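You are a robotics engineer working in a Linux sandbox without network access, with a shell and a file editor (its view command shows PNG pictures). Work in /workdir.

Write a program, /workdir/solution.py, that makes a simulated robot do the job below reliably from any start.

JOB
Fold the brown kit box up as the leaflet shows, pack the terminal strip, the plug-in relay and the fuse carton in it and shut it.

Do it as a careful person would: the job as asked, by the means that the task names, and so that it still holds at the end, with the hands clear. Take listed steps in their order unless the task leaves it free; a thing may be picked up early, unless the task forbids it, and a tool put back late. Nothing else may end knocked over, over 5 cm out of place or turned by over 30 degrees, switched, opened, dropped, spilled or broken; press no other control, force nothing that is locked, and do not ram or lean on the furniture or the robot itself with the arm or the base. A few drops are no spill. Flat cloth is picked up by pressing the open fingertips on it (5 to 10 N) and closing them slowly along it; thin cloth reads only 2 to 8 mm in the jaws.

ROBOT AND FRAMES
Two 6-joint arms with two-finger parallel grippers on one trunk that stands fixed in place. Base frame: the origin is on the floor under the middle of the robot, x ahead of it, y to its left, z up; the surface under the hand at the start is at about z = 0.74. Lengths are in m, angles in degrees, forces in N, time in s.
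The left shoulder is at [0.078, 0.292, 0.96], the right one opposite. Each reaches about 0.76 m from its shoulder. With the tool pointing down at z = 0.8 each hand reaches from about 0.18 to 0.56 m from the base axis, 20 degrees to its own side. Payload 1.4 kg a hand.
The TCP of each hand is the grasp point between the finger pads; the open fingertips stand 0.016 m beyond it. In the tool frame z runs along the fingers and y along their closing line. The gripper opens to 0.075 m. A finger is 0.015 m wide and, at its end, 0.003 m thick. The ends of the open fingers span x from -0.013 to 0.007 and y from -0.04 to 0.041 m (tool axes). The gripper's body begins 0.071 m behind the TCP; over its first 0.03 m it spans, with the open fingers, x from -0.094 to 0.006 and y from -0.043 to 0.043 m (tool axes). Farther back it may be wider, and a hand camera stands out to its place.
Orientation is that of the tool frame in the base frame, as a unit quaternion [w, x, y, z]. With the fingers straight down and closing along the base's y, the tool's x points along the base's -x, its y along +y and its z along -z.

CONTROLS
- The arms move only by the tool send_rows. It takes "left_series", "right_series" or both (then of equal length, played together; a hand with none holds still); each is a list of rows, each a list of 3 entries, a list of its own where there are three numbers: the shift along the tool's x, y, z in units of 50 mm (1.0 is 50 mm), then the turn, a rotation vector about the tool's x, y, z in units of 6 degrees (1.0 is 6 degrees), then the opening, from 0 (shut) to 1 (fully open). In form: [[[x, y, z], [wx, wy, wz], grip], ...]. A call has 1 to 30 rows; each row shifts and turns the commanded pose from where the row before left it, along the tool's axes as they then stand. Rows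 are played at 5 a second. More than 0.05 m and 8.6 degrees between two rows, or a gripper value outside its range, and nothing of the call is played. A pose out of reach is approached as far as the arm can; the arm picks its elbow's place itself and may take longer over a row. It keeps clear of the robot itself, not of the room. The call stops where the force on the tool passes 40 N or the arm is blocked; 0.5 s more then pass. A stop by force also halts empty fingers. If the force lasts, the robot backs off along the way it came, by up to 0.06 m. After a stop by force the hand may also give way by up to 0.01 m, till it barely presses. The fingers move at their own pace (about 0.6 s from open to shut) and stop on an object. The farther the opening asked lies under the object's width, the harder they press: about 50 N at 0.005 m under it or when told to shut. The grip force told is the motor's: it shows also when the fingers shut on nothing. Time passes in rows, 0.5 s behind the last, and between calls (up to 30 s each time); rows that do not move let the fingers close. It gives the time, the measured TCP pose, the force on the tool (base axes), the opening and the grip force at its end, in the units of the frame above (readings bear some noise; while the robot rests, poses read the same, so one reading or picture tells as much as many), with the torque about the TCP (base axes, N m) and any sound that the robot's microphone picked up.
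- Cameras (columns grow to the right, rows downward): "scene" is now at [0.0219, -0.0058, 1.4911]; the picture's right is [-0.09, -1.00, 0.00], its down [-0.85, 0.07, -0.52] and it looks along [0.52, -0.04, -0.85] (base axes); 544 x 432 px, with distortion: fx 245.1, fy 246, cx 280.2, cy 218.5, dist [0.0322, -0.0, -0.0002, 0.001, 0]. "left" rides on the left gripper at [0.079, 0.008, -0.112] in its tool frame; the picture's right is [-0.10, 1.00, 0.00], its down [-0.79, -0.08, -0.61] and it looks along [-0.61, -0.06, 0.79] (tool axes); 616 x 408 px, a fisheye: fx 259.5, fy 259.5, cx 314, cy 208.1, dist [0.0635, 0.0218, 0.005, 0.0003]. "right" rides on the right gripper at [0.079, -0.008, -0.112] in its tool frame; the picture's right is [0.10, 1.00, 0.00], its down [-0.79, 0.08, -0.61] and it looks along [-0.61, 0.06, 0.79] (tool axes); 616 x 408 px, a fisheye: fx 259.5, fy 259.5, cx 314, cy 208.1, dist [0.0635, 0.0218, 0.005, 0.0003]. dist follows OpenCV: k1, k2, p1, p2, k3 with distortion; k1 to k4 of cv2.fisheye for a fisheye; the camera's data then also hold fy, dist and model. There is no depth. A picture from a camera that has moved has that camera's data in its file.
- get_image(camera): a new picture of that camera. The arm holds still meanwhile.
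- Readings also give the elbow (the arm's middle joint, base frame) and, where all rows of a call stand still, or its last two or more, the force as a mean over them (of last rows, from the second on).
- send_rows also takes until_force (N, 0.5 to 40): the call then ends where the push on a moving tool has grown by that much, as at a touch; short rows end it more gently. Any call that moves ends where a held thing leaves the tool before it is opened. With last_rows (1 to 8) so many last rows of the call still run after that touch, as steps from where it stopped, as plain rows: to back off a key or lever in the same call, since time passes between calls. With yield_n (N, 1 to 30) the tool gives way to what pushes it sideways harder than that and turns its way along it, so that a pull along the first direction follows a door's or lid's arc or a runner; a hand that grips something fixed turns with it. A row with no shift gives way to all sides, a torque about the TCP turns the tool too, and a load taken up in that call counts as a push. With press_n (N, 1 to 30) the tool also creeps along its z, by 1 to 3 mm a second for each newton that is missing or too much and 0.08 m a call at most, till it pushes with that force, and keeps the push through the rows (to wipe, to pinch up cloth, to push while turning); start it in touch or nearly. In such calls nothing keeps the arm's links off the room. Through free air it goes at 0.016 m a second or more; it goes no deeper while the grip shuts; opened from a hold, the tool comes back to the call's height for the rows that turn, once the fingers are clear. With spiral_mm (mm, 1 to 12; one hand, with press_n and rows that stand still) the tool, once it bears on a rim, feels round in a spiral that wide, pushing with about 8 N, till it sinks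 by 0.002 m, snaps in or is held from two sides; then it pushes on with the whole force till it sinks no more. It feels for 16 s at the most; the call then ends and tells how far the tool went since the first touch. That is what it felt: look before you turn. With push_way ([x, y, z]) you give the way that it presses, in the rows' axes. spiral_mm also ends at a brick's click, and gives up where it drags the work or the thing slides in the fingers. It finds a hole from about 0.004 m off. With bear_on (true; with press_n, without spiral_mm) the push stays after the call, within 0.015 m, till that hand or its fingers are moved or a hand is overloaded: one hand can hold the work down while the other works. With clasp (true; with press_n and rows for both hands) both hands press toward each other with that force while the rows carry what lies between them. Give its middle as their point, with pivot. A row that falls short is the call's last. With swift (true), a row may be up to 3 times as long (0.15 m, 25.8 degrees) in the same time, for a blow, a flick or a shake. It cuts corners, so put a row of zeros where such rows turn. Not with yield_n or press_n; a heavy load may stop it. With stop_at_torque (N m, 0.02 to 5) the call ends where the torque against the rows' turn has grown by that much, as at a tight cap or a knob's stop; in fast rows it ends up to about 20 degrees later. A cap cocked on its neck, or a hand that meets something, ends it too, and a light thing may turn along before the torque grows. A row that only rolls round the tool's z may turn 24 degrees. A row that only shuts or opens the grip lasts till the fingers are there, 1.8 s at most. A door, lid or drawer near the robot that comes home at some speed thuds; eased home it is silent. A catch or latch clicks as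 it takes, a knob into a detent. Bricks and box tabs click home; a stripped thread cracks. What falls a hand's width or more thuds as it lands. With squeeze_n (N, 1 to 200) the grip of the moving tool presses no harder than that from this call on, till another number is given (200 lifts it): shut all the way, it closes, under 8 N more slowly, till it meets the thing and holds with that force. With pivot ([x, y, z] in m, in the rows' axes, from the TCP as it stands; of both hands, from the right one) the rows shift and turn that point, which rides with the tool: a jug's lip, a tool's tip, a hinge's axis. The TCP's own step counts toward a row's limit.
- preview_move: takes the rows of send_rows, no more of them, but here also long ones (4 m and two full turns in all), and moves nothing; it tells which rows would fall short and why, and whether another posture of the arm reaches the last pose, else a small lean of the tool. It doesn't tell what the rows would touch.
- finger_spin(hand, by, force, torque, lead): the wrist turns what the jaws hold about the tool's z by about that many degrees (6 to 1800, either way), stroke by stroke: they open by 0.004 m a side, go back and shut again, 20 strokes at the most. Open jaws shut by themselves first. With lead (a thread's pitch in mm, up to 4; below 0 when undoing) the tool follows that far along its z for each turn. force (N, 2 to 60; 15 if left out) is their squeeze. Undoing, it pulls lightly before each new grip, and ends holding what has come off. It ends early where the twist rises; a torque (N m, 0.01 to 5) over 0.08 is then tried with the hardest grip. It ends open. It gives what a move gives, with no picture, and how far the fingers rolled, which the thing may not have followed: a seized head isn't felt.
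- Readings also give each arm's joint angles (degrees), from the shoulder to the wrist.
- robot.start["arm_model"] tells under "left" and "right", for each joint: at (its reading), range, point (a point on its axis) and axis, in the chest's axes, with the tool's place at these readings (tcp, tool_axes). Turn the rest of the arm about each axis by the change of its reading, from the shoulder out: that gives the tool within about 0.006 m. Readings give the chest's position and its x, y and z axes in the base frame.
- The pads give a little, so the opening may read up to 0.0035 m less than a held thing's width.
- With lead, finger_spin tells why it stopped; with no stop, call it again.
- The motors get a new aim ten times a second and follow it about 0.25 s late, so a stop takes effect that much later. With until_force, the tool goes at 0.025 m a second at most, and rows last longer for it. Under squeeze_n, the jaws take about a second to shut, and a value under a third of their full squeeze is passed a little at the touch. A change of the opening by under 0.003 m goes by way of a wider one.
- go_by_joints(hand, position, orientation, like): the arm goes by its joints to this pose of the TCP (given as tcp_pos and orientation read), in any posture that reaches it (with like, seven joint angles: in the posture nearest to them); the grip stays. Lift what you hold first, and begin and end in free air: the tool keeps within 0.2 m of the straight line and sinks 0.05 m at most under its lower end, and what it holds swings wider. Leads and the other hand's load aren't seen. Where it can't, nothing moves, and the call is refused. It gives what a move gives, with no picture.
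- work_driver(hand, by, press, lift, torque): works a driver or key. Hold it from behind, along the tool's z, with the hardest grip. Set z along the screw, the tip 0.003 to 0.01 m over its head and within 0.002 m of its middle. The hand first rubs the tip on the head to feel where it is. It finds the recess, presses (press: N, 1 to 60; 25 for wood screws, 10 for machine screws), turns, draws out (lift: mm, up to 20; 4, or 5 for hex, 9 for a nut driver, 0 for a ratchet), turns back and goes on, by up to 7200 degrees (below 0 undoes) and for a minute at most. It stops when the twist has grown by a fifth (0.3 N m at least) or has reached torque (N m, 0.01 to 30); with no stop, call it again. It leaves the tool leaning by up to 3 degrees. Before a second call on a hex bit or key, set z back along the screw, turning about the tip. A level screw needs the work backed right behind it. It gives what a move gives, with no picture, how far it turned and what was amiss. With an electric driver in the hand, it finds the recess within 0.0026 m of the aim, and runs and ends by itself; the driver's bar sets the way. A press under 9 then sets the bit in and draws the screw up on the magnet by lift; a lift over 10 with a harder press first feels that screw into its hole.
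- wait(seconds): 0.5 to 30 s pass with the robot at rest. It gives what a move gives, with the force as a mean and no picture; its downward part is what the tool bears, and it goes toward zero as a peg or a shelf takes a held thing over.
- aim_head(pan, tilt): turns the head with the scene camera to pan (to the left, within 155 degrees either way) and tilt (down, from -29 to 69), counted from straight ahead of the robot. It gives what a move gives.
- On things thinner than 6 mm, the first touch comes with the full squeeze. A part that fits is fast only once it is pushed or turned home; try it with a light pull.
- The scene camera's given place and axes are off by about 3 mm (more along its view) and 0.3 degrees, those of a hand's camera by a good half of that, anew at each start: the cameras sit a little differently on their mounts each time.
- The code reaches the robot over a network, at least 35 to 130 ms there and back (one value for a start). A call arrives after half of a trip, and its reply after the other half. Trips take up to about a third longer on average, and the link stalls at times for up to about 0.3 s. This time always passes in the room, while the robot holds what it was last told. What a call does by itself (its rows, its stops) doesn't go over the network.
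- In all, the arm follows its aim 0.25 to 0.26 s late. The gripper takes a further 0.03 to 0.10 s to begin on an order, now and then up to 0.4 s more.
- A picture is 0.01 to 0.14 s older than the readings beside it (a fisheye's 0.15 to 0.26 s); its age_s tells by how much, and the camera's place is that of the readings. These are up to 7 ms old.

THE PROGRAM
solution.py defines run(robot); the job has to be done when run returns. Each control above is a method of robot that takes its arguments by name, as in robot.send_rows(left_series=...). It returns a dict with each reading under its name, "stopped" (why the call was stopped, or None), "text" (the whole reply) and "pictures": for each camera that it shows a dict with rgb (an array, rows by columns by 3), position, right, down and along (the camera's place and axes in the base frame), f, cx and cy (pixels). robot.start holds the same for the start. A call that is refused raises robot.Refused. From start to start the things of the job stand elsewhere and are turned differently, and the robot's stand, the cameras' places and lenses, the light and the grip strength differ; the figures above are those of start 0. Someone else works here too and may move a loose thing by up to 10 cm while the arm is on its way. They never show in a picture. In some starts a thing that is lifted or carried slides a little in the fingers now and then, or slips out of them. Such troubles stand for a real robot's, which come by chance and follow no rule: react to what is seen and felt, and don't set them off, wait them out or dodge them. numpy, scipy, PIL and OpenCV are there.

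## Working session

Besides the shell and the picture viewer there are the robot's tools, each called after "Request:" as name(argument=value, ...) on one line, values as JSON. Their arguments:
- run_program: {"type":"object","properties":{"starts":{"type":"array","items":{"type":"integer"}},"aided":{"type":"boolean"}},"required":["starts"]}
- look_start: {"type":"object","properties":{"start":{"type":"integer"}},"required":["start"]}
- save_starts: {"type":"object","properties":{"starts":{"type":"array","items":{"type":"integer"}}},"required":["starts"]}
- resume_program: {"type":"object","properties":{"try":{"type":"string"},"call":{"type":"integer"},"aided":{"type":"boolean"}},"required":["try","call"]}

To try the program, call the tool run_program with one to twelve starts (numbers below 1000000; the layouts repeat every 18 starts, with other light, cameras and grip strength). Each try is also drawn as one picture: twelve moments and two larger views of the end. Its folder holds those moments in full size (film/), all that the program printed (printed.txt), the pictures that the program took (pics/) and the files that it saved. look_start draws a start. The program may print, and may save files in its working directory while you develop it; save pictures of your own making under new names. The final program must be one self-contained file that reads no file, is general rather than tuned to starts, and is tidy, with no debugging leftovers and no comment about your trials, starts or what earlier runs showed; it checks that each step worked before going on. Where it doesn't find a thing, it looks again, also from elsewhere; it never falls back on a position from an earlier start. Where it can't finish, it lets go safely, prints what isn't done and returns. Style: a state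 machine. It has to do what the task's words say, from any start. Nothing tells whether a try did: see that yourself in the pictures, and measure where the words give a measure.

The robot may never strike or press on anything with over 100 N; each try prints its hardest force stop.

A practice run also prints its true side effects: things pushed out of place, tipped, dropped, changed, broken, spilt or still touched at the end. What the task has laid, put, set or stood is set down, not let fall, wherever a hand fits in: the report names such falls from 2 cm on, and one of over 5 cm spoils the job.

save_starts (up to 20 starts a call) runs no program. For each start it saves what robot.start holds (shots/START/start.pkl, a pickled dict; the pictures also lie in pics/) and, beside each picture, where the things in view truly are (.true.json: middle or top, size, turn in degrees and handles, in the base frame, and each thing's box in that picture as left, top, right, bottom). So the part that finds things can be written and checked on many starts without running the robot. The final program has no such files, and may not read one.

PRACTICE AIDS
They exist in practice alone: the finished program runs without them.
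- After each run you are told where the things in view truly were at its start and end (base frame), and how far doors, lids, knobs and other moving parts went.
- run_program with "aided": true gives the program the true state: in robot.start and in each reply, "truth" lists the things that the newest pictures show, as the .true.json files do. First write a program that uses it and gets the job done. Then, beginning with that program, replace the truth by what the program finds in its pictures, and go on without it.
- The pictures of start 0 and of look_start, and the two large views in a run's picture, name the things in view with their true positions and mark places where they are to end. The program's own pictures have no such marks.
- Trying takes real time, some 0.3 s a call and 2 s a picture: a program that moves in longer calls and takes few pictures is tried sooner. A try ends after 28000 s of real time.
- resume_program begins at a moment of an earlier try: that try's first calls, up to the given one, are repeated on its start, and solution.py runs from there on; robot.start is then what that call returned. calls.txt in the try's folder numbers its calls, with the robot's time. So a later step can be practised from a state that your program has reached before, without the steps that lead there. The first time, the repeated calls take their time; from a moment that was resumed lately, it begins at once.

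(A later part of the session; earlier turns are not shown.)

Request:
run_program(starts=[18,19,21,22,24,26,29,30,31,33,34,35], aided=true)

```text
start 18: the program ran to its end; ended at 1752 s after 966 calls; force stops 0; side effects: none; picture: runs/070_start18/film.png
truly, at the start (base frame, m): brown kit box middle [0.431, 0.054, 0.741], turned -157.0 degrees; terminal strip middle [0.385, 0.279, 0.75], turned -168.0 degrees; brown kit box inside top [0.432, 0.052, 0.743], turned -157.0 degrees; plug-in relay middle [0.653, 0.136, 0.75], turned -153.0 degrees; fuse carton middle [0.504, -0.406, 0.75], turned -38.0 degrees; brown kit box inner wall middle [0.37, 0.202, 0.741], turned to 0.0 degrees (shut 90.0, open 0.0); brown kit box wall top middle [0.38, 0.177, 0.741], turned to -0.0 degrees (shut 90.0, open 0.0); brown kit box right lid wing middle [0.415, -0.18, 0.741], turned to 0.0 degrees (shut 90.0, open 0.0); brown kit box front wall middle [0.391, 0.151, 0.741], turned to -0.0 degrees (shut 90.0, open 0.0); brown kit box right back ear middle [0.365, -0.088, 0.741], turned to 0.0 degrees (shut 90.0, open 0.0); brown kit box right front ear middle [0.283, 0.108, 0.741], turned to -0.0 degrees (shut 90.0, open 0.0); brown kit box left front ear middle [0.497, 0.197, 0.741], turned to -0.0 degrees (shut 90.0, open 0.0); brown kit box lid middle [0.511, -0.137, 0.741], turned to 0.0 degrees (shut 90.0, open 0.0); brown kit box back wall middle [0.472, -0.044, 0.741], turned to -0.0 degrees (shut 90.0, open 0.0); brown kit box right side middle [0.325, 0.009, 0.741], turned to 0.0 degrees (shut 90.0, open 0.0); brown kit box lid flap middle [0.548, -0.225, 0.741], turned to 0.0 degrees (shut 90.0, open 0.0)
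truly, at the end (base frame, m): brown kit box middle [0.407, 0.061, 0.741], turned 180.0 degrees; brown kit box inside top [0.407, 0.059, 0.743], turned 180.0 degrees; brown kit box wall top middle [0.408, 0.139, 0.79], turned to 81.9 degrees (shut 90.0, open 0.0); brown kit box front wall middle [0.408, 0.143, 0.766], turned to 89.5 degrees (shut 90.0, open 0.0); brown kit box inner wall middle [0.408, 0.135, 0.767], turned to 97.2 degrees (shut 90.0, open 0.0); brown kit box lid flap middle [0.408, 0.131, 0.769], turned to 87.1 degrees (shut 90.0, open 0.0); brown kit box right side middle [0.316, 0.061, 0.766], turned to 89.2 degrees (shut 90.0, open 0.0); brown kit box right lid wing middle [0.322, 0.057, 0.771], turned to 94.0 degrees (shut 90.0, open 0.0); brown kit box lid middle [0.407, 0.054, 0.789], turned to 92.6 degrees (shut 90.0, open 0.0); brown kit box right back ear middle [0.342, -0.016, 0.766], turned to 91.3 degrees (shut 90.0, open 0.0)
truly, parts that move: brown kit box inner wall turns from 90 (shut) to 0 (open) degrees: 0 at the start, 0 to 105 on the way, 97.2 at the end; brown kit box wall top turns from 90 (shut) to 0 (open) degrees: -0 at the start, -0 to 97.9 on the way, 81.9 at the end; brown kit box right lid wing turns from 90 (shut) to 0 (open) degrees: 0 at the start, 0 to 157.2 on the way, 94 at the end; brown kit box front wall turns from 90 (shut) to 0 (open) degrees: -0 at the start, -0.1 to 90.6 on the way, 89.5 at the end; brown kit box right back ear turns from 90 (shut) to 0 (open) degrees: 0 at the start, -16.6 to 158.8 on the way, 91.3 at the end; brown kit box right front ear turns from 90 (shut) to 0 (open) degrees: -0 at the start, -16.7 to 145.7 on the way, 89.6 at the end; brown kit box left front ear turns from 90 (shut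) to 0 (open) degrees: -0 at the start, -27.6 to 145.2 on the way, 89.6 at the end; brown kit box lid turns from 90 (shut) to 0 (open) degrees: 0 at the start, -0.5 to 92.6 on the way, 92.6 at the end
#966 The box is folded, packed and shut.

start 19: the program ran to its end; ended at 1920 s after 1019 calls; force stops 0; side effects: none; picture: runs/070_start19/film.png
truly, at the start (base frame, m): brown kit box middle [0.376, 0.073, 0.741], turned -179.0 degrees; terminal strip middle [0.473, 0.29, 0.75], turned 171.0 degrees; brown kit box inside top [0.376, 0.071, 0.743], turned -179.0 degrees; plug-in relay middle [0.428, 0.355, 0.75], turned -50.0 degrees; fuse carton middle [0.4, -0.413, 0.75], turned -79.0 degrees; brown kit box right back ear middle [0.263, -0.035, 0.741], turned to 0.0 degrees (shut 90.0, open 0.0); brown kit box right front ear middle [0.258, 0.178, 0.741], turned to -0.0 degrees (shut 90.0, open 0.0); brown kit box right lid wing middle [0.275, -0.139, 0.741], turned to 0.0 degrees (shut 90.0, open 0.0); brown kit box front wall middle [0.373, 0.178, 0.741], turned to -0.0 degrees (shut 90.0, open 0.0); brown kit box wall top middle [0.373, 0.206, 0.741], turned to -0.0 degrees (shut 90.0, open 0.0); brown kit box right side middle [0.26, 0.07, 0.741], turned to 0.0 degrees (shut 90.0, open 0.0); brown kit box inner wall middle [0.372, 0.233, 0.741], turned to 0.0 degrees (shut 90.0, open 0.0); brown kit box back wall middle [0.378, -0.033, 0.741], turned to -0.0 degrees (shut 90.0, open 0.0); brown kit box lid middle [0.38, -0.134, 0.741], turned to 0.0 degrees (shut 90.0, open 0.0); brown kit box lid flap middle [0.382, -0.23, 0.741], turned to 0.0 degrees (shut 90.0, open 0.0); brown kit box left front ear middle [0.489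, 0.183, 0.741], turned to -0.0 degrees (shut 90.0, open 0.0)
truly, at the end (base frame, m): brown kit box middle [0.412, -0.123, 0.741], turned -180.0 degrees; plug-in relay middle [0.42, -0.116, 0.753], turned -93.0 degrees; fuse carton middle [0.365, -0.105, 0.753], turned 89.0 degrees; brown kit box right back ear middle [0.324, -0.175, 0.766], turned to 172.0 degrees (shut 90.0, open 0.0); brown kit box right lid wing middle [0.331, -0.162, 0.778], turned to 109.0 degrees (shut 90.0, open 0.0); brown kit box back wall middle [0.412, -0.224, 0.756], turned to 37.6 degrees (shut 90.0, open 0.0); brown kit box lid middle [0.412, -0.169, 0.794], turned to 125.1 degrees (shut 90.0, open 0.0); brown kit box right side middle [0.319, -0.123, 0.766], turned to 88.5 degrees (shut 90.0, open 0.0); brown kit box lid flap middle [0.411, -0.082, 0.803], turned to 59.0 degrees (shut 90.0, open 0.0); brown kit box left side middle [0.504, -0.122, 0.766], turned to 88.5 degrees (shut 90.0, open 0.0); brown kit box wall top middle [0.411, -0.044, 0.79], turned to 79.9 degrees (shut 90.0, open 0.0); brown kit box inner wall middle [0.411, -0.048, 0.767], turned to 99.1 degrees (shut 90.0, open 0.0); brown kit box front wall middle [0.411, -0.041, 0.766], turned to 89.5 degrees (shut 90.0, open 0.0)
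truly, parts that move: brown kit box right back ear turns from 90 (shut) to 0 (open) degrees: 0 at the start, -18.1 to 172 on the way, 172 at the end; brown kit box right front ear turns from 90 (shut) to 0 (open) degrees: -0 at the start, -18.1 to 145.9 on the way, 89.9 at the end; brown kit box right lid wing turns from 90 (shut) to 0 (open) degrees: 0 at the start, 0 to 159.7 on the way, 109 at the end; brown kit box front wall turns from 90 (shut) to 0 (open) degrees: -0 at the start, -0.1 to 90.6 on the way, 89.5 at the end; brown kit box wall top turns from 90 (shut) to 0 (open) degrees: -0 at the start, -0 to 97.8 on the way, 79.9 at the end; brown kit box right side turns from 90 (shut) to 0 (open) degrees: 0 at the start, 0 to 142.5 on the way, 88.5 at the end; brown kit box inner wall turns from 90 (shut) to 0 (open) degrees: 0 at the start, 0 to 108 on the way, 99.1 at the end; brown kit box back wall turns from 90 (shut) to 0 (open) degrees: -0 at the start, -1.2 to 90.6 on the way, 37.6 at the end
#1001 Setback while shutting the lid: the box is not where it was
#1019 The box is folded, packed and shut.

start 21: the program ran to its end; ended at 1888 s after 1001 calls; force stops 0; side effects: none; picture: runs/070_start21/film.png
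truly, at the start (base frame, m): brown kit box middle [0.358, 0.101, 0.741], turned 148.0 degrees; terminal strip middle [0.518, 0.327, 0.75], turned -160.0 degrees; brown kit box inside top [0.357, 0.099, 0.743], turned 148.0 degrees; plug-in relay middle [0.481, 0.413, 0.75], turned 36.0 degrees; fuse carton middle [0.461, -0.443, 0.75], turned -52.0 degrees; brown kit box lid middle [0.249, -0.074, 0.741], turned to -0.0 degrees (shut 90.0, open 0.0); brown kit box back wall middle [0.302, 0.011, 0.741], turned to -0.0 degrees (shut 90.0, open 0.0); brown kit box left lid wing middle [0.336, -0.132, 0.741], turned to 0.0 degrees (shut 90.0, open 0.0); brown kit box right front ear middle [0.318, 0.253, 0.741], turned to -0.0 degrees (shut 90.0, open 0.0); brown kit box right lid wing middle [0.158, -0.02, 0.741], turned to 0.0 degrees (shut 90.0, open 0.0); brown kit box left back ear middle [0.4, -0.05, 0.741], turned to 0.0 degrees (shut 90.0, open 0.0); brown kit box lid flap middle [0.197, -0.155, 0.741], turned to 0.0 degrees (shut 90.0, open 0.0); brown kit box right back ear middle [0.205, 0.073, 0.741], turned to 0.0 degrees (shut 90.0, open 0.0); brown kit box right side middle [0.26, 0.162, 0.741], turned to 0.0 degrees (shut 90.0, open 0.0); brown kit box front wall middle [0.415, 0.19, 0.741], turned to -0.0 degrees (shut 90.0, open 0.0); brown kit box wall top middle [0.429, 0.214, 0.741], turned to -0.0 degrees (shut 90.0, open 0.0)
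truly, at the end (base frame, m): brown kit box middle [0.414, 0.053, 0.741], turned 175.0 degrees; brown kit box inside top [0.414, 0.051, 0.743], turned 175.0 degrees; brown kit box wall top middle [0.421, 0.131, 0.79], turned to 80.5 degrees (shut 90.0, open 0.0); brown kit box front wall middle [0.421, 0.134, 0.766], turned to 89.5 degrees (shut 90.0, open 0.0); brown kit box lid flap middle [0.42, 0.123, 0.773], turned to 87.8 degrees (shut 90.0, open 0.0); brown kit box inner wall middle [0.421, 0.127, 0.767], turned to 98.6 degrees (shut 90.0, open 0.0); brown kit box right side middle [0.323, 0.06, 0.766], turned to 89.1 degrees (shut 90.0, open 0.0); brown kit box right lid wing middle [0.329, 0.056, 0.773], turned to 94.4 degrees (shut 90.0, open 0.0); brown kit box lid middle [0.414, 0.045, 0.791], turned to 91.6 degrees (shut 90.0, open 0.0); brown kit box right back ear middle [0.343, -0.02, 0.766], turned to 89.5 degrees (shut 90.0, open 0.0); brown kit box back wall middle [0.408, -0.03, 0.766], turned to 87.3 degrees (shut 90.0, open 0.0)
truly, parts that move: brown kit box lid turns from 90 (shut) to 0 (open) degrees: -0 at the start, -1.1 to 91.6 on the way, 91.6 at the end; brown kit box back wall turns from 90 (shut) to 0 (open) degrees: -0 at the start, -1.6 to 90.7 on the way, 87.3 at the end; brown kit box left lid wing turns from 90 (shut) to 0 (open) degrees: 0 at the start, -0.1 to 152.3 on the way, 90.6 at the end; brown kit box right front ear turns from 90 (shut) to 0 (open) degrees: -0 at the start, -27.9 to 145.8 on the way, 89.6 at the end; brown kit box right lid wing turns from 90 (shut) to 0 (open) degrees: 0 at the start, 0 to 158.8 on the way, 94.4 at the end; brown kit box left back ear turns from 90 (shut) to 0 (open) degrees: 0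 at the start, -24.4 to 157.1 on the way, 89.6 at the end; brown kit box lid flap turns from 90 (shut) to 0 (open) degrees: 0 at the start, 0 to 105.1 on the way, 87.8 at the end; brown kit box right back ear turns from 90 (shut) to 0 (open) degrees: 0 at the start, -27.9 to 158.9 on the way, 89.5 at the end
#120 Setback while raising the sides: the box is not where it was
#1001 The box is folded, packed and shut.

start 22: the program ran to its end; ended at 1779 s after 919 calls; force stops 0; side effects: none; picture: runs/070_start22/film.png
truly, at the start (base frame, m): brown kit box middle [0.35, 0.092, 0.741], turned -26.0 degrees; terminal strip middle [0.462, 0.495, 0.75], turned 166.0 degrees; brown kit box inside top [0.351, 0.093, 0.743], turned -26.0 degrees; plug-in relay middle [0.303, 0.435, 0.75], turned 138.0 degrees; fuse carton middle [0.379, -0.28, 0.75], turned 147.0 degrees; brown kit box left lid wing middle [0.349, 0.326, 0.741], turned to 0.0 degrees (shut 90.0, open 0.0); brown kit box wall top middle [0.291, -0.028, 0.741], turned to -0.0 degrees (shut 90.0, open 0.0); brown kit box left back ear middle [0.293, 0.237, 0.741], turned to 0.0 degrees (shut 90.0, open 0.0); brown kit box front wall middle [0.303, -0.003, 0.741], turned to -0.0 degrees (shut 90.0, open 0.0); brown kit box inner wall middle [0.279, -0.052, 0.741], turned to 0.0 degrees (shut 90.0, open 0.0); brown kit box lid middle [0.442, 0.277, 0.741], turned to 0.0 degrees (shut 90.0, open 0.0); brown kit box left front ear middle [0.199, 0.047, 0.741], turned to -0.0 degrees (shut 90.0, open 0.0); brown kit box lid flap middle [0.484, 0.363, 0.741], turned to 0.0 degrees (shut 90.0, open 0.0); brown kit box back wall middle [0.397, 0.186, 0.741], turned to -0.0 degrees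 (shut 90.0, open 0.0); brown kit box right front ear middle [0.406, -0.056, 0.741], turned to -0.0 degrees (shut 90.0, open 0.0); brown kit box left side middle [0.247, 0.143, 0.741], turned to 0.0 degrees (shut 90.0, open 0.0)
truly, at the end (base frame, m): brown kit box middle [0.407, -0.053, 0.741], turned 0.0 degrees; terminal strip middle [0.398, -0.045, 0.753], turned 90.0 degrees; brown kit box inside top [0.407, -0.051, 0.743], turned 0.0 degrees; plug-in relay middle [0.355, -0.048, 0.753], turned 90.0 degrees; fuse carton middle [0.449, -0.053, 0.753], turned -90.0 degrees; brown kit box left front ear middle [0.345, -0.132, 0.766], turned to 89.6 degrees (shut 90.0, open 0.0); brown kit box wall top middle [0.407, -0.132, 0.79], turned to 82.0 degrees (shut 90.0, open 0.0); brown kit box front wall middle [0.407, -0.135, 0.766], turned to 89.5 degrees (shut 90.0, open 0.0); brown kit box inner wall middle [0.407, -0.128, 0.767], turned to 97.1 degrees (shut 90.0, open 0.0); brown kit box left side middle [0.315, -0.053, 0.766], turned to 89.6 degrees (shut 90.0, open 0.0); brown kit box left lid wing middle [0.321, -0.049, 0.768], turned to 93.9 degrees (shut 90.0, open 0.0); brown kit box lid middle [0.407, -0.046, 0.787], turned to 94.1 degrees (shut 90.0, open 0.0); brown kit box left back ear middle [0.342, 0.024, 0.766], turned to 91.9 degrees (shut 90.0, open 0.0)
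truly, parts that move: brown kit box left lid wing turns from 90 (shut) to 0 (open) degrees: 0 at the start, 0 to 157.2 on the way, 93.9 at the end; brown kit box wall top turns from 90 (shut) to 0 (open) degrees: -0 at the start, -0 to 98.2 on the way, 82 at the end; brown kit box left back ear turns from 90 (shut) to 0 (open) degrees: 0 at the start, -24.9 to 158.3 on the way, 91.9 at the end; brown kit box front wall turns from 90 (shut) to 0 (open) degrees: -0 at the start, -0.1 to 90.7 on the way, 89.5 at the end; brown kit box inner wall turns from 90 (shut) to 0 (open) degrees: 0 at the start, -0.3 to 105 on the way, 97.1 at the end; brown kit box lid turns from 90 (shut) to 0 (open) degrees: 0 at the start, -0.3 to 94.1 on the way, 94.1 at the end; brown kit box left front ear turns from 90 (shut) to 0 (open) degrees: -0 at the start, -24.9 to 145.7 on the way, 89.6 at the end; brown kit box lid flap turns from 90 (shut) to 0 (open) degrees: 0 at the start, 0 to 102.6 on the way, 85.6 at the end
#919 The box is folded, packed and shut.

start 24: the program ran to its end; ended at 1580 s after 807 calls; force stops 0; side effects: none; picture: runs/070_start24/film.png
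truly, at the start (base frame, m): brown kit box middle [0.375, 0.141, 0.741], turned 149.0 degrees; terminal strip middle [0.419, 0.499, 0.75], turned -38.0 degrees; brown kit box inside top [0.374, 0.139, 0.743], turned 149.0 degrees; plug-in relay middle [0.256, 0.463, 0.75], turned -94.0 degrees; fuse carton middle [0.48, -0.253, 0.75], turned 99.0 degrees; brown kit box right front ear middle [0.333, 0.293, 0.741], turned to -0.0 degrees (shut 90.0, open 0.0); brown kit box inner wall middle [0.459, 0.277, 0.741], turned to 0.0 degrees (shut 90.0, open 0.0); brown kit box wall top middle [0.445, 0.254, 0.741], turned to -0.0 degrees (shut 90.0, open 0.0); brown kit box front wall middle [0.43, 0.231, 0.741], turned to -0.0 degrees (shut 90.0, open 0.0); brown kit box right side middle [0.276, 0.201, 0.741], turned to 0.0 degrees (shut 90.0, open 0.0); brown kit box left front ear middle [0.53, 0.172, 0.741], turned to -0.0 degrees (shut 90.0, open 0.0); brown kit box lid flap middle [0.217, -0.117, 0.741], turned to 0.0 degrees (shut 90.0, open 0.0); brown kit box left lid wing middle [0.356, -0.093, 0.741], turned to 0.0 degrees (shut 90.0, open 0.0); brown kit box right back ear middle [0.222, 0.111, 0.741], turned to 0.0 degrees (shut 90.0, open 0.0); brown kit box left side middle [0.474, 0.08, 0.741], turned to 0.0 degrees (shut 90.0, open 0.0); brown kit box back wall middle [0.32, 0.05, 0.741], turned to -0.0 degrees (shut 90.0, open 0.0)
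truly, at the end (base frame, m): brown kit box middle [0.404, 0.057, 0.741], turned 179.0 degrees; brown kit box inside top [0.404, 0.055, 0.743], turned 179.0 degrees; brown kit box wall top middle [0.406, 0.135, 0.79], turned to 82.8 degrees (shut 90.0, open 0.0); brown kit box front wall middle [0.406, 0.138, 0.766], turned to 89.4 degrees (shut 90.0, open 0.0); brown kit box inner wall middle [0.406, 0.131, 0.767], turned to 96.3 degrees (shut 90.0, open 0.0); brown kit box right side middle [0.313, 0.059, 0.766], turned to 89.7 degrees (shut 90.0, open 0.0); brown kit box right lid wing middle [0.319, 0.054, 0.768], turned to 95.5 degrees (shut 90.0, open 0.0); brown kit box lid middle [0.404, 0.05, 0.786], turned to 94.9 degrees (shut 90.0, open 0.0); brown kit box right back ear middle [0.338, -0.02, 0.766], turned to 89.6 degrees (shut 90.0, open 0.0)
truly, parts that move: brown kit box right front ear turns from 90 (shut) to 0 (open) degrees: -0 at the start, -25.8 to 146.4 on the way, 89.6 at the end; brown kit box inner wall turns from 90 (shut) to 0 (open) degrees: 0 at the start, 0 to 109 on the way, 96.3 at the end; brown kit box wall top turns from 90 (shut) to 0 (open) degrees: -0 at the start, -0 to 98.1 on the way, 82.8 at the end; brown kit box front wall turns from 90 (shut) to 0 (open) degrees: -0 at the start, -0.2 to 90.6 on the way, 89.4 at the end; brown kit box right side turns from 90 (shut) to 0 (open) degrees: 0 at the start, 0 to 145.3 on the way, 89.7 at the end; brown kit box left front ear turns from 90 (shut) to 0 (open) degrees: -0 at the start, -27.8 to 145.8 on the way, 89.6 at the end; brown kit box lid flap turns from 90 (shut) to 0 (open) degrees: 0 at the start, 0 to 103.9 on the way, 84.8 at the end; brown kit box left lid wing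 turns from 90 (shut) to 0 (open) degrees: 0 at the start, 0 to 154.6 on the way, 92.3 at the end
#72 Setback while raising the sides: the box is not where it was
#807 The box is folded, packed and shut.

start 26: the program ran to its end; ended at 1710 s after 932 calls; force stops 0; side effects: none; picture: runs/070_start26/film.png
truly, at the start (base frame, m): brown kit box middle [0.494, 0.1, 0.741], turned -172.0 degrees; terminal strip middle [0.651, 0.35, 0.75], turned -111.0 degrees; brown kit box inside top [0.494, 0.098, 0.743], turned -172.0 degrees; plug-in relay middle [0.46, 0.376, 0.75], turned -83.0 degrees; fuse carton middle [0.353, -0.309, 0.75], turned 109.0 degrees; brown kit box right back ear middle [0.394, -0.021, 0.741], turned to 0.0 degrees (shut 90.0, open 0.0); brown kit box right lid wing middle [0.419, -0.122, 0.741], turned to 0.0 degrees (shut 90.0, open 0.0); brown kit box right side middle [0.38, 0.084, 0.741], turned to 0.0 degrees (shut 90.0, open 0.0); brown kit box back wall middle [0.509, -0.005, 0.741], turned to -0.0 degrees (shut 90.0, open 0.0); brown kit box lid middle [0.523, -0.104, 0.741], turned to 0.0 degrees (shut 90.0, open 0.0); brown kit box right front ear middle [0.365, 0.19, 0.741], turned to -0.0 degrees (shut 90.0, open 0.0); brown kit box lid flap middle [0.536, -0.199, 0.741], turned to 0.0 degrees (shut 90.0, open 0.0); brown kit box inner wall middle [0.472, 0.258, 0.741], turned to 0.0 degrees (shut 90.0, open 0.0); brown kit box front wall middle [0.479, 0.205, 0.741], turned to -0.0 degrees (shut 90.0, open 0.0); brown kit box wall top middle [0.475, 0.232, 0.741], turned to -0.0 degrees (shut 90.0, open 0.0); brown kit box left back ear middle [0.623, 0.012, 0.741], turned to 0.0 degrees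 (shut 90.0, open 0.0)
truly, at the end (base frame, m): brown kit box middle [0.419, 0.044, 0.741], turned 178.0 degrees; brown kit box inside top [0.419, 0.043, 0.743], turned 178.0 degrees; brown kit box wall top middle [0.422, 0.123, 0.79], turned to 80.4 degrees (shut 90.0, open 0.0); brown kit box front wall middle [0.422, 0.126, 0.766], turned to 89.5 degrees (shut 90.0, open 0.0); brown kit box inner wall middle [0.422, 0.119, 0.767], turned to 98.6 degrees (shut 90.0, open 0.0); brown kit box lid flap middle [0.422, 0.115, 0.768], turned to 86.6 degrees (shut 90.0, open 0.0); brown kit box right side middle [0.327, 0.048, 0.766], turned to 89.3 degrees (shut 90.0, open 0.0); brown kit box right lid wing middle [0.333, 0.044, 0.77], turned to 94.6 degrees (shut 90.0, open 0.0); brown kit box lid middle [0.419, 0.037, 0.789], turned to 93.0 degrees (shut 90.0, open 0.0); brown kit box right back ear middle [0.351, -0.031, 0.766], turned to 91.2 degrees (shut 90.0, open 0.0); brown kit box back wall middle [0.416, -0.038, 0.766], turned to 87.6 degrees (shut 90.0, open 0.0)
truly, parts that move: brown kit box right back ear turns from 90 (shut) to 0 (open) degrees: 0 at the start, -14.7 to 158.3 on the way, 91.2 at the end; brown kit box right lid wing turns from 90 (shut) to 0 (open) degrees: 0 at the start, 0 to 158 on the way, 94.6 at the end; brown kit box right side turns from 90 (shut) to 0 (open) degrees: 0 at the start, 0 to 141.6 on the way, 89.3 at the end; brown kit box back wall turns from 90 (shut) to 0 (open) degrees: -0 at the start, -1.3 to 90.7 on the way, 87.6 at the end; brown kit box lid turns from 90 (shut) to 0 (open) degrees: 0 at the start, -0.6 to 93.1 on the way, 93 at the end; brown kit box right front ear turns from 90 (shut) to 0 (open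) degrees: -0 at the start, -14.7 to 145.4 on the way, 89.6 at the end; brown kit box lid flap turns from 90 (shut) to 0 (open) degrees: 0 at the start, 0 to 105.8 on the way, 86.6 at the end; brown kit box inner wall turns from 90 (shut) to 0 (open) degrees: 0 at the start, 0 to 108.7 on the way, 98.6 at the end
#932 The box is folded, packed and shut.

start 29: the program ran to its end; ended at 2096 s after 1090 calls; force stops 2, the hardest at 40 N; side effects: none; picture: runs/070_start29/film.png
truly, at the start (base frame, m): brown kit box middle [0.444, 0.134, 0.741], turned -179.0 degrees; terminal strip middle [0.509, 0.439, 0.75], turned -33.0 degrees; brown kit box inside top [0.444, 0.132, 0.743], turned -179.0 degrees; plug-in relay middle [0.388, 0.418, 0.75], turned 89.0 degrees; fuse carton middle [0.631, -0.232, 0.75], turned 156.0 degrees; brown kit box right back ear middle [0.332, 0.026, 0.741], turned to 0.0 degrees (shut 90.0, open 0.0); brown kit box right lid wing middle [0.344, -0.078, 0.741], turned to 0.0 degrees (shut 90.0, open 0.0); brown kit box right front ear middle [0.326, 0.238, 0.741], turned to -0.0 degrees (shut 90.0, open 0.0); brown kit box right side middle [0.329, 0.131, 0.741], turned to 0.0 degrees (shut 90.0, open 0.0); brown kit box back wall middle [0.447, 0.028, 0.741], turned to -0.0 degrees (shut 90.0, open 0.0); brown kit box lid middle [0.45, -0.072, 0.741], turned to 0.0 degrees (shut 90.0, open 0.0); brown kit box wall top middle [0.441, 0.267, 0.741], turned to -0.0 degrees (shut 90.0, open 0.0); brown kit box inner wall middle [0.44, 0.294, 0.741], turned to 0.0 degrees (shut 90.0, open 0.0); brown kit box front wall middle [0.442, 0.24, 0.741], turned to -0.0 degrees (shut 90.0, open 0.0); brown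 kit box lid flap middle [0.452, -0.168, 0.741], turned to 0.0 degrees (shut 90.0, open 0.0); brown kit box left lid wing middle [0.555, -0.073, 0.741], turned to 0.0 degrees (shut 90.0, open 0.0)
truly, at the end (base frame, m): brown kit box middle [0.428, 0.072, 0.741], turned 178.0 degrees; brown kit box inside top [0.428, 0.07, 0.743], turned 178.0 degrees; brown kit box wall top middle [0.431, 0.151, 0.79], turned to 80.5 degrees (shut 90.0, open 0.0); brown kit box front wall middle [0.432, 0.154, 0.766], turned to 89.5 degrees (shut 90.0, open 0.0); brown kit box inner wall middle [0.431, 0.147, 0.767], turned to 98.5 degrees (shut 90.0, open 0.0); brown kit box right side middle [0.337, 0.076, 0.766], turned to 89.7 degrees (shut 90.0, open 0.0); brown kit box right lid wing middle [0.343, 0.071, 0.768], turned to 95.4 degrees (shut 90.0, open 0.0); brown kit box lid middle [0.428, 0.065, 0.786], turned to 94.8 degrees (shut 90.0, open 0.0)
truly, parts that move: brown kit box right back ear turns from 90 (shut) to 0 (open) degrees: 0 at the start, -30.8 to 158.3 on the way, 90.4 at the end; brown kit box right lid wing turns from 90 (shut) to 0 (open) degrees: 0 at the start, 0 to 159.3 on the way, 95.4 at the end; brown kit box right front ear turns from 90 (shut) to 0 (open) degrees: -0 at the start, -30.2 to 146.4 on the way, 89.6 at the end; brown kit box right side turns from 90 (shut) to 0 (open) degrees: 0 at the start, 0 to 148.8 on the way, 89.7 at the end; brown kit box back wall turns from 90 (shut) to 0 (open) degrees: -0 at the start, -1.3 to 90.6 on the way, 87.6 at the end; brown kit box lid turns from 90 (shut) to 0 (open) degrees: 0 at the start, -0.5 to 94.8 on the way, 94.8 at the end; brown kit box wall top turns from 90 (shut) to 0 (open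) degrees: -0 at the start, -0.1 to 98.3 on the way, 80.5 at the end; brown kit box inner wall turns from 90 (shut) to 0 (open) degrees: 0 at the start, -1 to 110.7 on the way, 98.5 at the end
#248 Setback while raising the sides: stopped in row 2 (left hand): the force on the tool passed its limit at 40 N (the readings are from after the stop); the commanded pose is now the measured one
#742 Setback while creasing the wings and the flap: stopped in row 3 (right hand): the force on the tool passed its limit at 40 N (the readings are from after the stop); the commanded pose is now the measured one
#1090 The box is folded, packed and shut.

start 30: the program ran to its end; ended at 1791 s after 951 calls; force stops 0; side effects: none; picture: runs/070_start30/film.png
truly, at the start (base frame, m): brown kit box middle [0.313, -0.006, 0.741], turned 157.0 degrees; terminal strip middle [0.44, 0.286, 0.75], turned -85.0 degrees; brown kit box inside top [0.312, -0.007, 0.743], turned 157.0 degrees; plug-in relay middle [0.554, 0.158, 0.75], turned 175.0 degrees; fuse carton middle [0.408, -0.381, 0.75], turned -53.0 degrees; brown kit box inner wall middle [0.376, 0.142, 0.741], turned to 0.0 degrees (shut 90.0, open 0.0); brown kit box back wall middle [0.272, -0.103, 0.741], turned to -0.0 degrees (shut 90.0, open 0.0); brown kit box left back ear middle [0.378, -0.148, 0.741], turned to 0.0 degrees (shut 90.0, open 0.0); brown kit box wall top middle [0.365, 0.117, 0.741], turned to -0.0 degrees (shut 90.0, open 0.0); brown kit box front wall middle [0.354, 0.092, 0.741], turned to -0.0 degrees (shut 90.0, open 0.0); brown kit box lid middle [0.233, -0.195, 0.741], turned to 0.0 degrees (shut 90.0, open 0.0); brown kit box left lid wing middle [0.328, -0.24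, 0.741], turned to 0.0 degrees (shut 90.0, open 0.0); brown kit box right front ear middle [0.249, 0.138, 0.741], turned to -0.0 degrees (shut 90.0, open 0.0); brown kit box left side middle [0.42, -0.051, 0.741], turned to 0.0 degrees (shut 90.0, open 0.0); brown kit box right back ear middle [0.166, -0.057, 0.741], turned to 0.0 degrees (shut 90.0, open 0.0); brown kit box left front ear middle [0.461, 0.048, 0.741], turned to -0.0 degrees (shut 90.0, open 0.0)
truly, at the end (base frame, m): brown kit box middle [0.416, -0.077, 0.741], turned -178.0 degrees; terminal strip middle [0.467, -0.056, 0.753], turned -85.0 degrees; plug-in relay middle [0.422, -0.056, 0.753], turned 86.0 degrees; fuse carton middle [0.369, -0.072, 0.753], turned 90.0 degrees; brown kit box back wall middle [0.42, -0.179, 0.755], turned to 34.1 degrees (shut 90.0, open 0.0); brown kit box right back ear middle [0.33, -0.132, 0.766], turned to 172.0 degrees (shut 90.0, open 0.0); brown kit box right lid wing middle [0.336, -0.121, 0.779], turned to 106.3 degrees (shut 90.0, open 0.0); brown kit box lid middle [0.418, -0.126, 0.794], turned to 126.2 degrees (shut 90.0, open 0.0); brown kit box right side middle [0.324, -0.081, 0.766], turned to 88.7 degrees (shut 90.0, open 0.0); brown kit box lid flap middle [0.415, -0.041, 0.806], turned to 67.0 degrees (shut 90.0, open 0.0); brown kit box left side middle [0.508, -0.073, 0.766], turned to 88.7 degrees (shut 90.0, open 0.0); brown kit box wall top middle [0.413, 0.001, 0.79], turned to 81.1 degrees (shut 90.0, open 0.0)
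truly, parts that move: brown kit box inner wall turns from 90 (shut) to 0 (open) degrees: 0 at the start, -0.2 to 108.2 on the way, 98 at the end; brown kit box back wall turns from 90 (shut) to 0 (open) degrees: -0 at the start, -1.3 to 90.7 on the way, 34.1 at the end; brown kit box left back ear turns from 90 (shut) to 0 (open) degrees: 0 at the start, -26.1 to 172 on the way, 172 at the end; brown kit box wall top turns from 90 (shut) to 0 (open) degrees: -0 at the start, -0 to 98.2 on the way, 81.1 at the end; brown kit box front wall turns from 90 (shut) to 0 (open) degrees: -0 at the start, -0.1 to 90.6 on the way, 89.5 at the end; brown kit box lid turns from 90 (shut) to 0 (open) degrees: 0 at the start, -0.4 to 127 on the way, 126.2 at the end; brown kit box left lid wing turns from 90 (shut) to 0 (open) degrees: 0 at the start, 0 to 151.9 on the way, 106 at the end; brown kit box right front ear turns from 90 (shut) to 0 (open) degrees: -0 at the start, -27.9 to 146 on the way, 89.9 at the end
#933 Setback while shutting the lid: the box is not where it was
#951 The box is folded, packed and shut.

start 31: the program ran to its end; ended at 1696 s after 921 calls; force stops 0; side effects: none; picture: runs/070_start31/film.png
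truly, at the start (base frame, m): brown kit box middle [0.357, 0.029, 0.741], turned -148.0 degrees; terminal strip middle [0.541, 0.273, 0.75], turned -151.0 degrees; brown kit box inside top [0.358, 0.028, 0.743], turned -148.0 degrees; plug-in relay middle [0.394, 0.4, 0.75], turned 94.0 degrees; fuse carton middle [0.639, -0.394, 0.75], turned 8.0 degrees; brown kit box right side middle [0.258, -0.032, 0.741], turned to 0.0 degrees (shut 90.0, open 0.0); brown kit box right back ear middle [0.314, -0.121, 0.741], turned to 0.0 degrees (shut 90.0, open 0.0); brown kit box inner wall middle [0.272, 0.165, 0.741], turned to 0.0 degrees (shut 90.0, open 0.0); brown kit box wall top middle [0.286, 0.142, 0.741], turned to -0.0 degrees (shut 90.0, open 0.0); brown kit box left front ear middle [0.398, 0.181, 0.741], turned to -0.0 degrees (shut 90.0, open 0.0); brown kit box front wall middle [0.301, 0.119, 0.741], turned to -0.0 degrees (shut 90.0, open 0.0); brown kit box right front ear middle [0.202, 0.059, 0.741], turned to -0.0 degrees (shut 90.0, open 0.0); brown kit box back wall middle [0.413, -0.061, 0.741], turned to -0.0 degrees (shut 90.0, open 0.0); brown kit box right lid wing middle [0.378, -0.205, 0.741], turned to 0.0 degrees (shut 90.0, open 0.0); brown kit box left side middle [0.455, 0.09, 0.741], turned to 0.0 degrees (shut 90.0, open 0.0); brown kit box lid middle [0.466, -0.146, 0.741], turned to 0.0 degrees (shut 90.0, open 0.0)
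truly, at the end (base frame, m): brown kit box middle [0.415, 0.06, 0.741], turned 178.0 degrees; brown kit box inside top [0.415, 0.058, 0.743], turned 178.0 degrees; brown kit box wall top middle [0.418, 0.138, 0.79], turned to 84.1 degrees (shut 90.0, open 0.0); brown kit box front wall middle [0.418, 0.142, 0.766], turned to 89.5 degrees (shut 90.0, open 0.0); brown kit box inner wall middle [0.418, 0.135, 0.767], turned to 96.4 degrees (shut 90.0, open 0.0); brown kit box lid flap middle [0.418, 0.131, 0.764], turned to 83.7 degrees (shut 90.0, open 0.0); brown kit box right side middle [0.323, 0.063, 0.766], turned to 89.6 degrees (shut 90.0, open 0.0); brown kit box right lid wing middle [0.33, 0.059, 0.768], turned to 95.6 degrees (shut 90.0, open 0.0); brown kit box lid middle [0.415, 0.053, 0.787], turned to 94.5 degrees (shut 90.0, open 0.0); brown kit box right back ear middle [0.347, -0.015, 0.766], turned to 90.6 degrees (shut 90.0, open 0.0); brown kit box back wall middle [0.412, -0.023, 0.766], turned to 87.6 degrees (shut 90.0, open 0.0)
truly, parts that move: brown kit box right side turns from 90 (shut) to 0 (open) degrees: 0 at the start, 0 to 145.7 on the way, 89.6 at the end; brown kit box right back ear turns from 90 (shut) to 0 (open) degrees: 0 at the start, -26.7 to 159.1 on the way, 90.6 at the end; brown kit box inner wall turns from 90 (shut) to 0 (open) degrees: 0 at the start, -0.7 to 104.2 on the way, 96.4 at the end; brown kit box wall top turns from 90 (shut) to 0 (open) degrees: -0 at the start, -0 to 98.2 on the way, 84.1 at the end; brown kit box left front ear turns from 90 (shut) to 0 (open) degrees: -0 at the start, -27.2 to 146.1 on the way, 89.6 at the end; brown kit box front wall turns from 90 (shut) to 0 (open) degrees: -0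 at the start, -0.1 to 90.6 on the way, 89.5 at the end; brown kit box right front ear turns from 90 (shut) to 0 (open) degrees: -0 at the start, -26.7 to 145.9 on the way, 89.6 at the end; brown kit box back wall turns from 90 (shut) to 0 (open) degrees: -0 at the start, -1.4 to 90.7 on the way, 87.6 at the end
#921 The box is folded, packed and shut.

start 33: the program ran to its end; ended at 1869 s after 960 calls; force stops 1, the hardest at 40 N; side effects: none; picture: runs/070_start33/film.png
truly, at the start (base frame, m): brown kit box middle [0.407, 0.043, 0.741], turned -146.0 degrees; terminal strip middle [0.661, 0.222, 0.75], turned 11.0 degrees; brown kit box inside top [0.407, 0.041, 0.743], turned -146.0 degrees; plug-in relay middle [0.411, 0.31, 0.75], turned -68.0 degrees; fuse carton middle [0.481, -0.348, 0.75], turned 71.0 degrees; brown kit box inner wall middle [0.317, 0.176, 0.741], turned to 0.0 degrees (shut 90.0, open 0.0); brown kit box right back ear middle [0.369, -0.109, 0.741], turned to 0.0 degrees (shut 90.0, open 0.0); brown kit box wall top middle [0.332, 0.153, 0.741], turned to -0.0 degrees (shut 90.0, open 0.0); brown kit box front wall middle [0.348, 0.131, 0.741], turned to -0.0 degrees (shut 90.0, open 0.0); brown kit box right side middle [0.31, -0.022, 0.741], turned to 0.0 degrees (shut 90.0, open 0.0); brown kit box left front ear middle [0.443, 0.196, 0.741], turned to -0.0 degrees (shut 90.0, open 0.0); brown kit box right lid wing middle [0.436, -0.19, 0.741], turned to 0.0 degrees (shut 90.0, open 0.0); brown kit box back wall middle [0.465, -0.045, 0.741], turned to -0.0 degrees (shut 90.0, open 0.0); brown kit box right front ear middle [0.251, 0.068, 0.741], turned to -0.0 degrees (shut 90.0, open 0.0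); brown kit box lid middle [0.521, -0.128, 0.741], turned to 0.0 degrees (shut 90.0, open 0.0); brown kit box left side middle [0.503, 0.107, 0.741], turned to 0.0 degrees (shut 90.0, open 0.0)
truly, at the end (base frame, m): brown kit box middle [0.416, 0.059, 0.741], turned 178.0 degrees; brown kit box inside top [0.416, 0.058, 0.743], turned 178.0 degrees; brown kit box wall top middle [0.418, 0.138, 0.79], turned to 81.7 degrees (shut 90.0, open 0.0); brown kit box front wall middle [0.418, 0.141, 0.766], turned to 89.5 degrees (shut 90.0, open 0.0); brown kit box inner wall middle [0.418, 0.134, 0.767], turned to 97.3 degrees (shut 90.0, open 0.0); brown kit box lid flap middle [0.418, 0.13, 0.766], turned to 85.6 degrees (shut 90.0, open 0.0); brown kit box right side middle [0.324, 0.062, 0.766], turned to 89.5 degrees (shut 90.0, open 0.0); brown kit box right lid wing middle [0.33, 0.057, 0.769], turned to 94.9 degrees (shut 90.0, open 0.0); brown kit box lid middle [0.415, 0.052, 0.787], turned to 94.1 degrees (shut 90.0, open 0.0); brown kit box right back ear middle [0.349, -0.017, 0.766], turned to 89.4 degrees (shut 90.0, open 0.0); brown kit box back wall middle [0.413, -0.023, 0.766], turned to 87.5 degrees (shut 90.0, open 0.0)
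truly, parts that move: brown kit box inner wall turns from 90 (shut) to 0 (open) degrees: 0 at the start, -0.5 to 110.4 on the way, 97.3 at the end; brown kit box right back ear turns from 90 (shut) to 0 (open) degrees: 0 at the start, -27.9 to 157.6 on the way, 89.4 at the end; brown kit box wall top turns from 90 (shut) to 0 (open) degrees: -0 at the start, -0 to 97.5 on the way, 81.7 at the end; brown kit box front wall turns from 90 (shut) to 0 (open) degrees: -0 at the start, -0.2 to 90.6 on the way, 89.5 at the end; brown kit box right side turns from 90 (shut) to 0 (open) degrees: 0 at the start, 0 to 146.4 on the way, 89.5 at the end; brown kit box left front ear turns from 90 (shut) to 0 (open) degrees: -0 at the start, -25.3 to 145.9 on the way, 89.6 at the end; brown kit box right lid wing turns from 90 (shut) to 0 (open) degrees: 0 at the start, 0 to 159.5 on the way, 94.9 at the end; brown kit box back wall turns from 90 (shut) to 0 (open) degrees: -0 at the start, -0.8 to 90.6 on the way, 87.5 at the end
#146 Setback while raising the sides: the box is not where it was
#644 Setback while creasing the wings and the flap: stopped in row 3 (right hand): the force on the tool passed its limit at 40 N (the readings are from after the stop); the commanded pose is now the measured one
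#960 The box is folded, packed and shut.

start 34: the program ran to its end; ended at 2757 s after 1489 calls; force stops 2, the hardest at 40 N; side effects: none; picture: runs/070_start34/film.png
truly, at the start (base frame, m): brown kit box middle [0.354, 0.147, 0.741], turned -175.0 degrees; terminal strip middle [0.551, 0.376, 0.75], turned -83.0 degrees; brown kit box inside top [0.354, 0.145, 0.743], turned -175.0 degrees; plug-in relay middle [0.451, 0.382, 0.75], turned 2.0 degrees; fuse carton middle [0.486, -0.447, 0.75], turned 37.0 degrees; brown kit box right lid wing middle [0.266, -0.07, 0.741], turned to 0.0 degrees (shut 90.0, open 0.0); brown kit box right back ear middle [0.247, 0.033, 0.741], turned to 0.0 degrees (shut 90.0, open 0.0); brown kit box lid middle [0.371, -0.059, 0.741], turned to 0.0 degrees (shut 90.0, open 0.0); brown kit box back wall middle [0.363, 0.042, 0.741], turned to -0.0 degrees (shut 90.0, open 0.0); brown kit box lid flap middle [0.379, -0.154, 0.741], turned to 0.0 degrees (shut 90.0, open 0.0); brown kit box right side middle [0.239, 0.138, 0.741], turned to 0.0 degrees (shut 90.0, open 0.0); brown kit box left lid wing middle [0.476, -0.053, 0.741], turned to 0.0 degrees (shut 90.0, open 0.0); brown kit box left back ear middle [0.478, 0.052, 0.741], turned to 0.0 degrees (shut 90.0, open 0.0); brown kit box inner wall middle [0.341, 0.307, 0.741], turned to 0.0 degrees (shut 90.0, open 0.0); brown kit box left side middle [0.469, 0.156, 0.741], turned to 0.0 degrees (shut 90.0, open 0.0); brown kit box right front ear middle [0.23, 0.245, 0.741], turned to -0.0 degrees (shut 90.0, open 0.0)
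truly, at the end (base frame, m): brown kit box middle [0.442, 0.217, 0.741], turned -179.0 degrees; terminal strip middle [0.489, 0.219, 0.753], turned 92.0 degrees; brown kit box inside top [0.442, 0.216, 0.743], turned -179.0 degrees; plug-in relay middle [0.448, 0.216, 0.753], turned -89.0 degrees; fuse carton middle [0.4, 0.21, 0.753], turned 93.0 degrees; brown kit box right front ear middle [0.377, 0.294, 0.766], turned to 89.6 degrees (shut 90.0, open 0.0); brown kit box wall top middle [0.44, 0.296, 0.79], turned to 87.2 degrees (shut 90.0, open 0.0); brown kit box lid flap middle [0.443, 0.149, 0.941], turned to 39.6 degrees (shut 90.0, open 0.0); brown kit box front wall middle [0.44, 0.299, 0.766], turned to 89.4 degrees (shut 90.0, open 0.0); brown kit box inner wall middle [0.44, 0.292, 0.766], turned to 91.9 degrees (shut 90.0, open 0.0); brown kit box right side middle [0.35, 0.215, 0.766], turned to 89.1 degrees (shut 90.0, open 0.0); brown kit box right lid wing middle [0.358, 0.136, 0.853], turned to 94.4 degrees (shut 90.0, open 0.0); brown kit box lid middle [0.444, 0.119, 0.853], turned to 51.5 degrees (shut 90.0, open 0.0); brown kit box right back ear middle [0.378, 0.137, 0.766], turned to 88.7 degrees (shut 90.0, open 0.0); brown kit box left lid wing middle [0.53, 0.14, 0.853], turned to 91.7 degrees (shut 90.0, open 0.0); brown kit box left side middle [0.533, 0.219, 0.766], turned to 89.1 degrees (shut 90.0, open 0.0)
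truly, parts that move: brown kit box right lid wing turns from 90 (shut) to 0 (open) degrees: 0 at the start, 0 to 158.3 on the way, 94.4 at the end; brown kit box right back ear turns from 90 (shut) to 0 (open) degrees: 0 at the start, -30.5 to 157.5 on the way, 88.7 at the end; brown kit box lid turns from 90 (shut) to 0 (open) degrees: 0 at the start, -0.2 to 88.3 on the way, 51.5 at the end; brown kit box back wall turns from 90 (shut) to 0 (open) degrees: -0 at the start, -0.4 to 90.6 on the way, 49.4 at the end; brown kit box lid flap turns from 90 (shut) to 0 (open) degrees: 0 at the start, 0 to 94.1 on the way, 39.6 at the end; brown kit box right side turns from 90 (shut) to 0 (open) degrees: 0 at the start, 0 to 148.7 on the way, 89.1 at the end; brown kit box left lid wing turns from 90 (shut) to 0 (open) degrees: 0 at the start, 0 to 154.1 on the way, 91.7 at the end; brown kit box left back ear turns from 90 (shut) to 0 (open) degrees: 0 at the start, -27.1 to 156.7 on the way, 89 at the end
#82 Setback while clearing the work area: stopped in row 9 (left hand): the held thing left the tool; the commanded pose is now the measured one
#984 Setback while creasing the wings and the flap: stopped in row 3 (right hand): the force on the tool passed its limit at 40 N (the readings are from after the stop); the commanded pose is now the measured one
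#1288 Setback while shutting the lid: the box is not where it was
#1302 Setback while shutting the lid: the box is not where it was
#1348 Setback while shutting the lid: the wings do not go into the box
#1355 The left hand is hindered: a pose is out of reach
#1381 Setback while shutting the lid: the wings do not go into the box
#1405 Setback while shutting the lid: stopped in row 22 (right hand): the force on the tool passed its limit at 40 N (the readings are from after the stop); the commanded pose is now the measured one
#1482 Setback while shutting the lid: the time is up
#1489 Not done: shutting the lid

start 35: the program ran to its end; ended at 1850 s after 1013 calls; force stops 0; side effects: none; picture: runs/070_start35/film.png
truly, at the start (base frame, m): brown kit box middle [0.474, -0.143, 0.741], turned -25.0 degrees; terminal strip middle [0.617, 0.302, 0.75], turned -91.0 degrees; brown kit box inside top [0.475, -0.141, 0.743], turned -25.0 degrees; plug-in relay middle [0.534, 0.384, 0.75], turned -99.0 degrees; fuse carton middle [0.627, -0.397, 0.75], turned 137.0 degrees; brown kit box left front ear middle [0.324, -0.191, 0.741], turned to -0.0 degrees (shut 90.0, open 0.0); brown kit box left side middle [0.37, -0.093, 0.741], turned to 0.0 degrees (shut 90.0, open 0.0); brown kit box front wall middle [0.429, -0.238, 0.741], turned to -0.0 degrees (shut 90.0, open 0.0); brown kit box wall top middle [0.418, -0.263, 0.741], turned to -0.0 degrees (shut 90.0, open 0.0); brown kit box inner wall middle [0.406, -0.287, 0.741], turned to 0.0 degrees (shut 90.0, open 0.0); brown kit box left lid wing middle [0.468, 0.092, 0.741], turned to 0.0 degrees (shut 90.0, open 0.0); brown kit box left back ear middle [0.415, 0.002, 0.741], turned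 to 0.0 degrees (shut 90.0, open 0.0); brown kit box right front ear middle [0.533, -0.289, 0.741], turned to -0.0 degrees (shut 90.0, open 0.0); brown kit box back wall middle [0.519, -0.047, 0.741], turned to -0.0 degrees (shut 90.0, open 0.0); brown kit box right side middle [0.579, -0.192, 0.741], turned to 0.0 degrees (shut 90.0, open 0.0); brown kit box lid middle [0.562, 0.044, 0.741], turned to 0.0 degrees (shut 90.0, open 0.0)
truly, at the end (base frame, m): brown kit box middle [0.413, -0.03, 0.741], turned 2.0 degrees; terminal strip middle [0.404, -0.017, 0.753], turned 92.0 degrees; brown kit box inside top [0.413, -0.029, 0.743], turned 2.0 degrees; plug-in relay middle [0.364, -0.025, 0.753], turned 92.0 degrees; fuse carton middle [0.456, -0.033, 0.753], turned -88.0 degrees; brown kit box left front ear middle [0.353, -0.111, 0.766], turned to 89.6 degrees (shut 90.0, open 0.0); brown kit box wall top middle [0.415, -0.109, 0.79], turned to 82.5 degrees (shut 90.0, open 0.0); brown kit box front wall middle [0.415, -0.112, 0.766], turned to 89.5 degrees (shut 90.0, open 0.0); brown kit box inner wall middle [0.415, -0.105, 0.767], turned to 96.6 degrees (shut 90.0, open 0.0); brown kit box left side middle [0.321, -0.033, 0.766], turned to 89.6 degrees (shut 90.0, open 0.0); brown kit box left lid wing middle [0.327, -0.029, 0.768], turned to 94.4 degrees (shut 90.0, open 0.0); brown kit box left back ear middle [0.346, 0.045, 0.766], turned to 92.4 degrees (shut 90.0, open 0.0); brown kit box lid middle [0.412, -0.024, 0.787], turned to 94.0 degrees (shut 90.0, open 0.0); brown kit box back wall middle [0.41, 0.052, 0.766], turned to 87.9 degrees (shut 90.0, open 0.0)
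truly, parts that move: brown kit box left front ear turns from 90 (shut) to 0 (open) degrees: -0 at the start, -34.5 to 145.3 on the way, 89.6 at the end; brown kit box left side turns from 90 (shut) to 0 (open) degrees: 0 at the start, 0 to 148.1 on the way, 89.6 at the end; brown kit box front wall turns from 90 (shut) to 0 (open) degrees: -0 at the start, -0.2 to 90.6 on the way, 89.5 at the end; brown kit box wall top turns from 90 (shut) to 0 (open) degrees: -0 at the start, -0 to 98.1 on the way, 82.5 at the end; brown kit box inner wall turns from 90 (shut) to 0 (open) degrees: 0 at the start, -0.8 to 109.9 on the way, 96.6 at the end; brown kit box left lid wing turns from 90 (shut) to 0 (open) degrees: 0 at the start, -3.5 to 157.8 on the way, 94.4 at the end; brown kit box left back ear turns from 90 (shut) to 0 (open) degrees: 0 at the start, -34.4 to 158.6 on the way, 92.4 at the end; brown kit box right front ear turns from 90 (shut) to 0 (open) degrees: -0 at the start, -27.7 to 146.2 on the way, 89.6 at the end
#143 Setback while raising the sides: a pose is out of reach
#1013 The box is folded, packed and shut.
```

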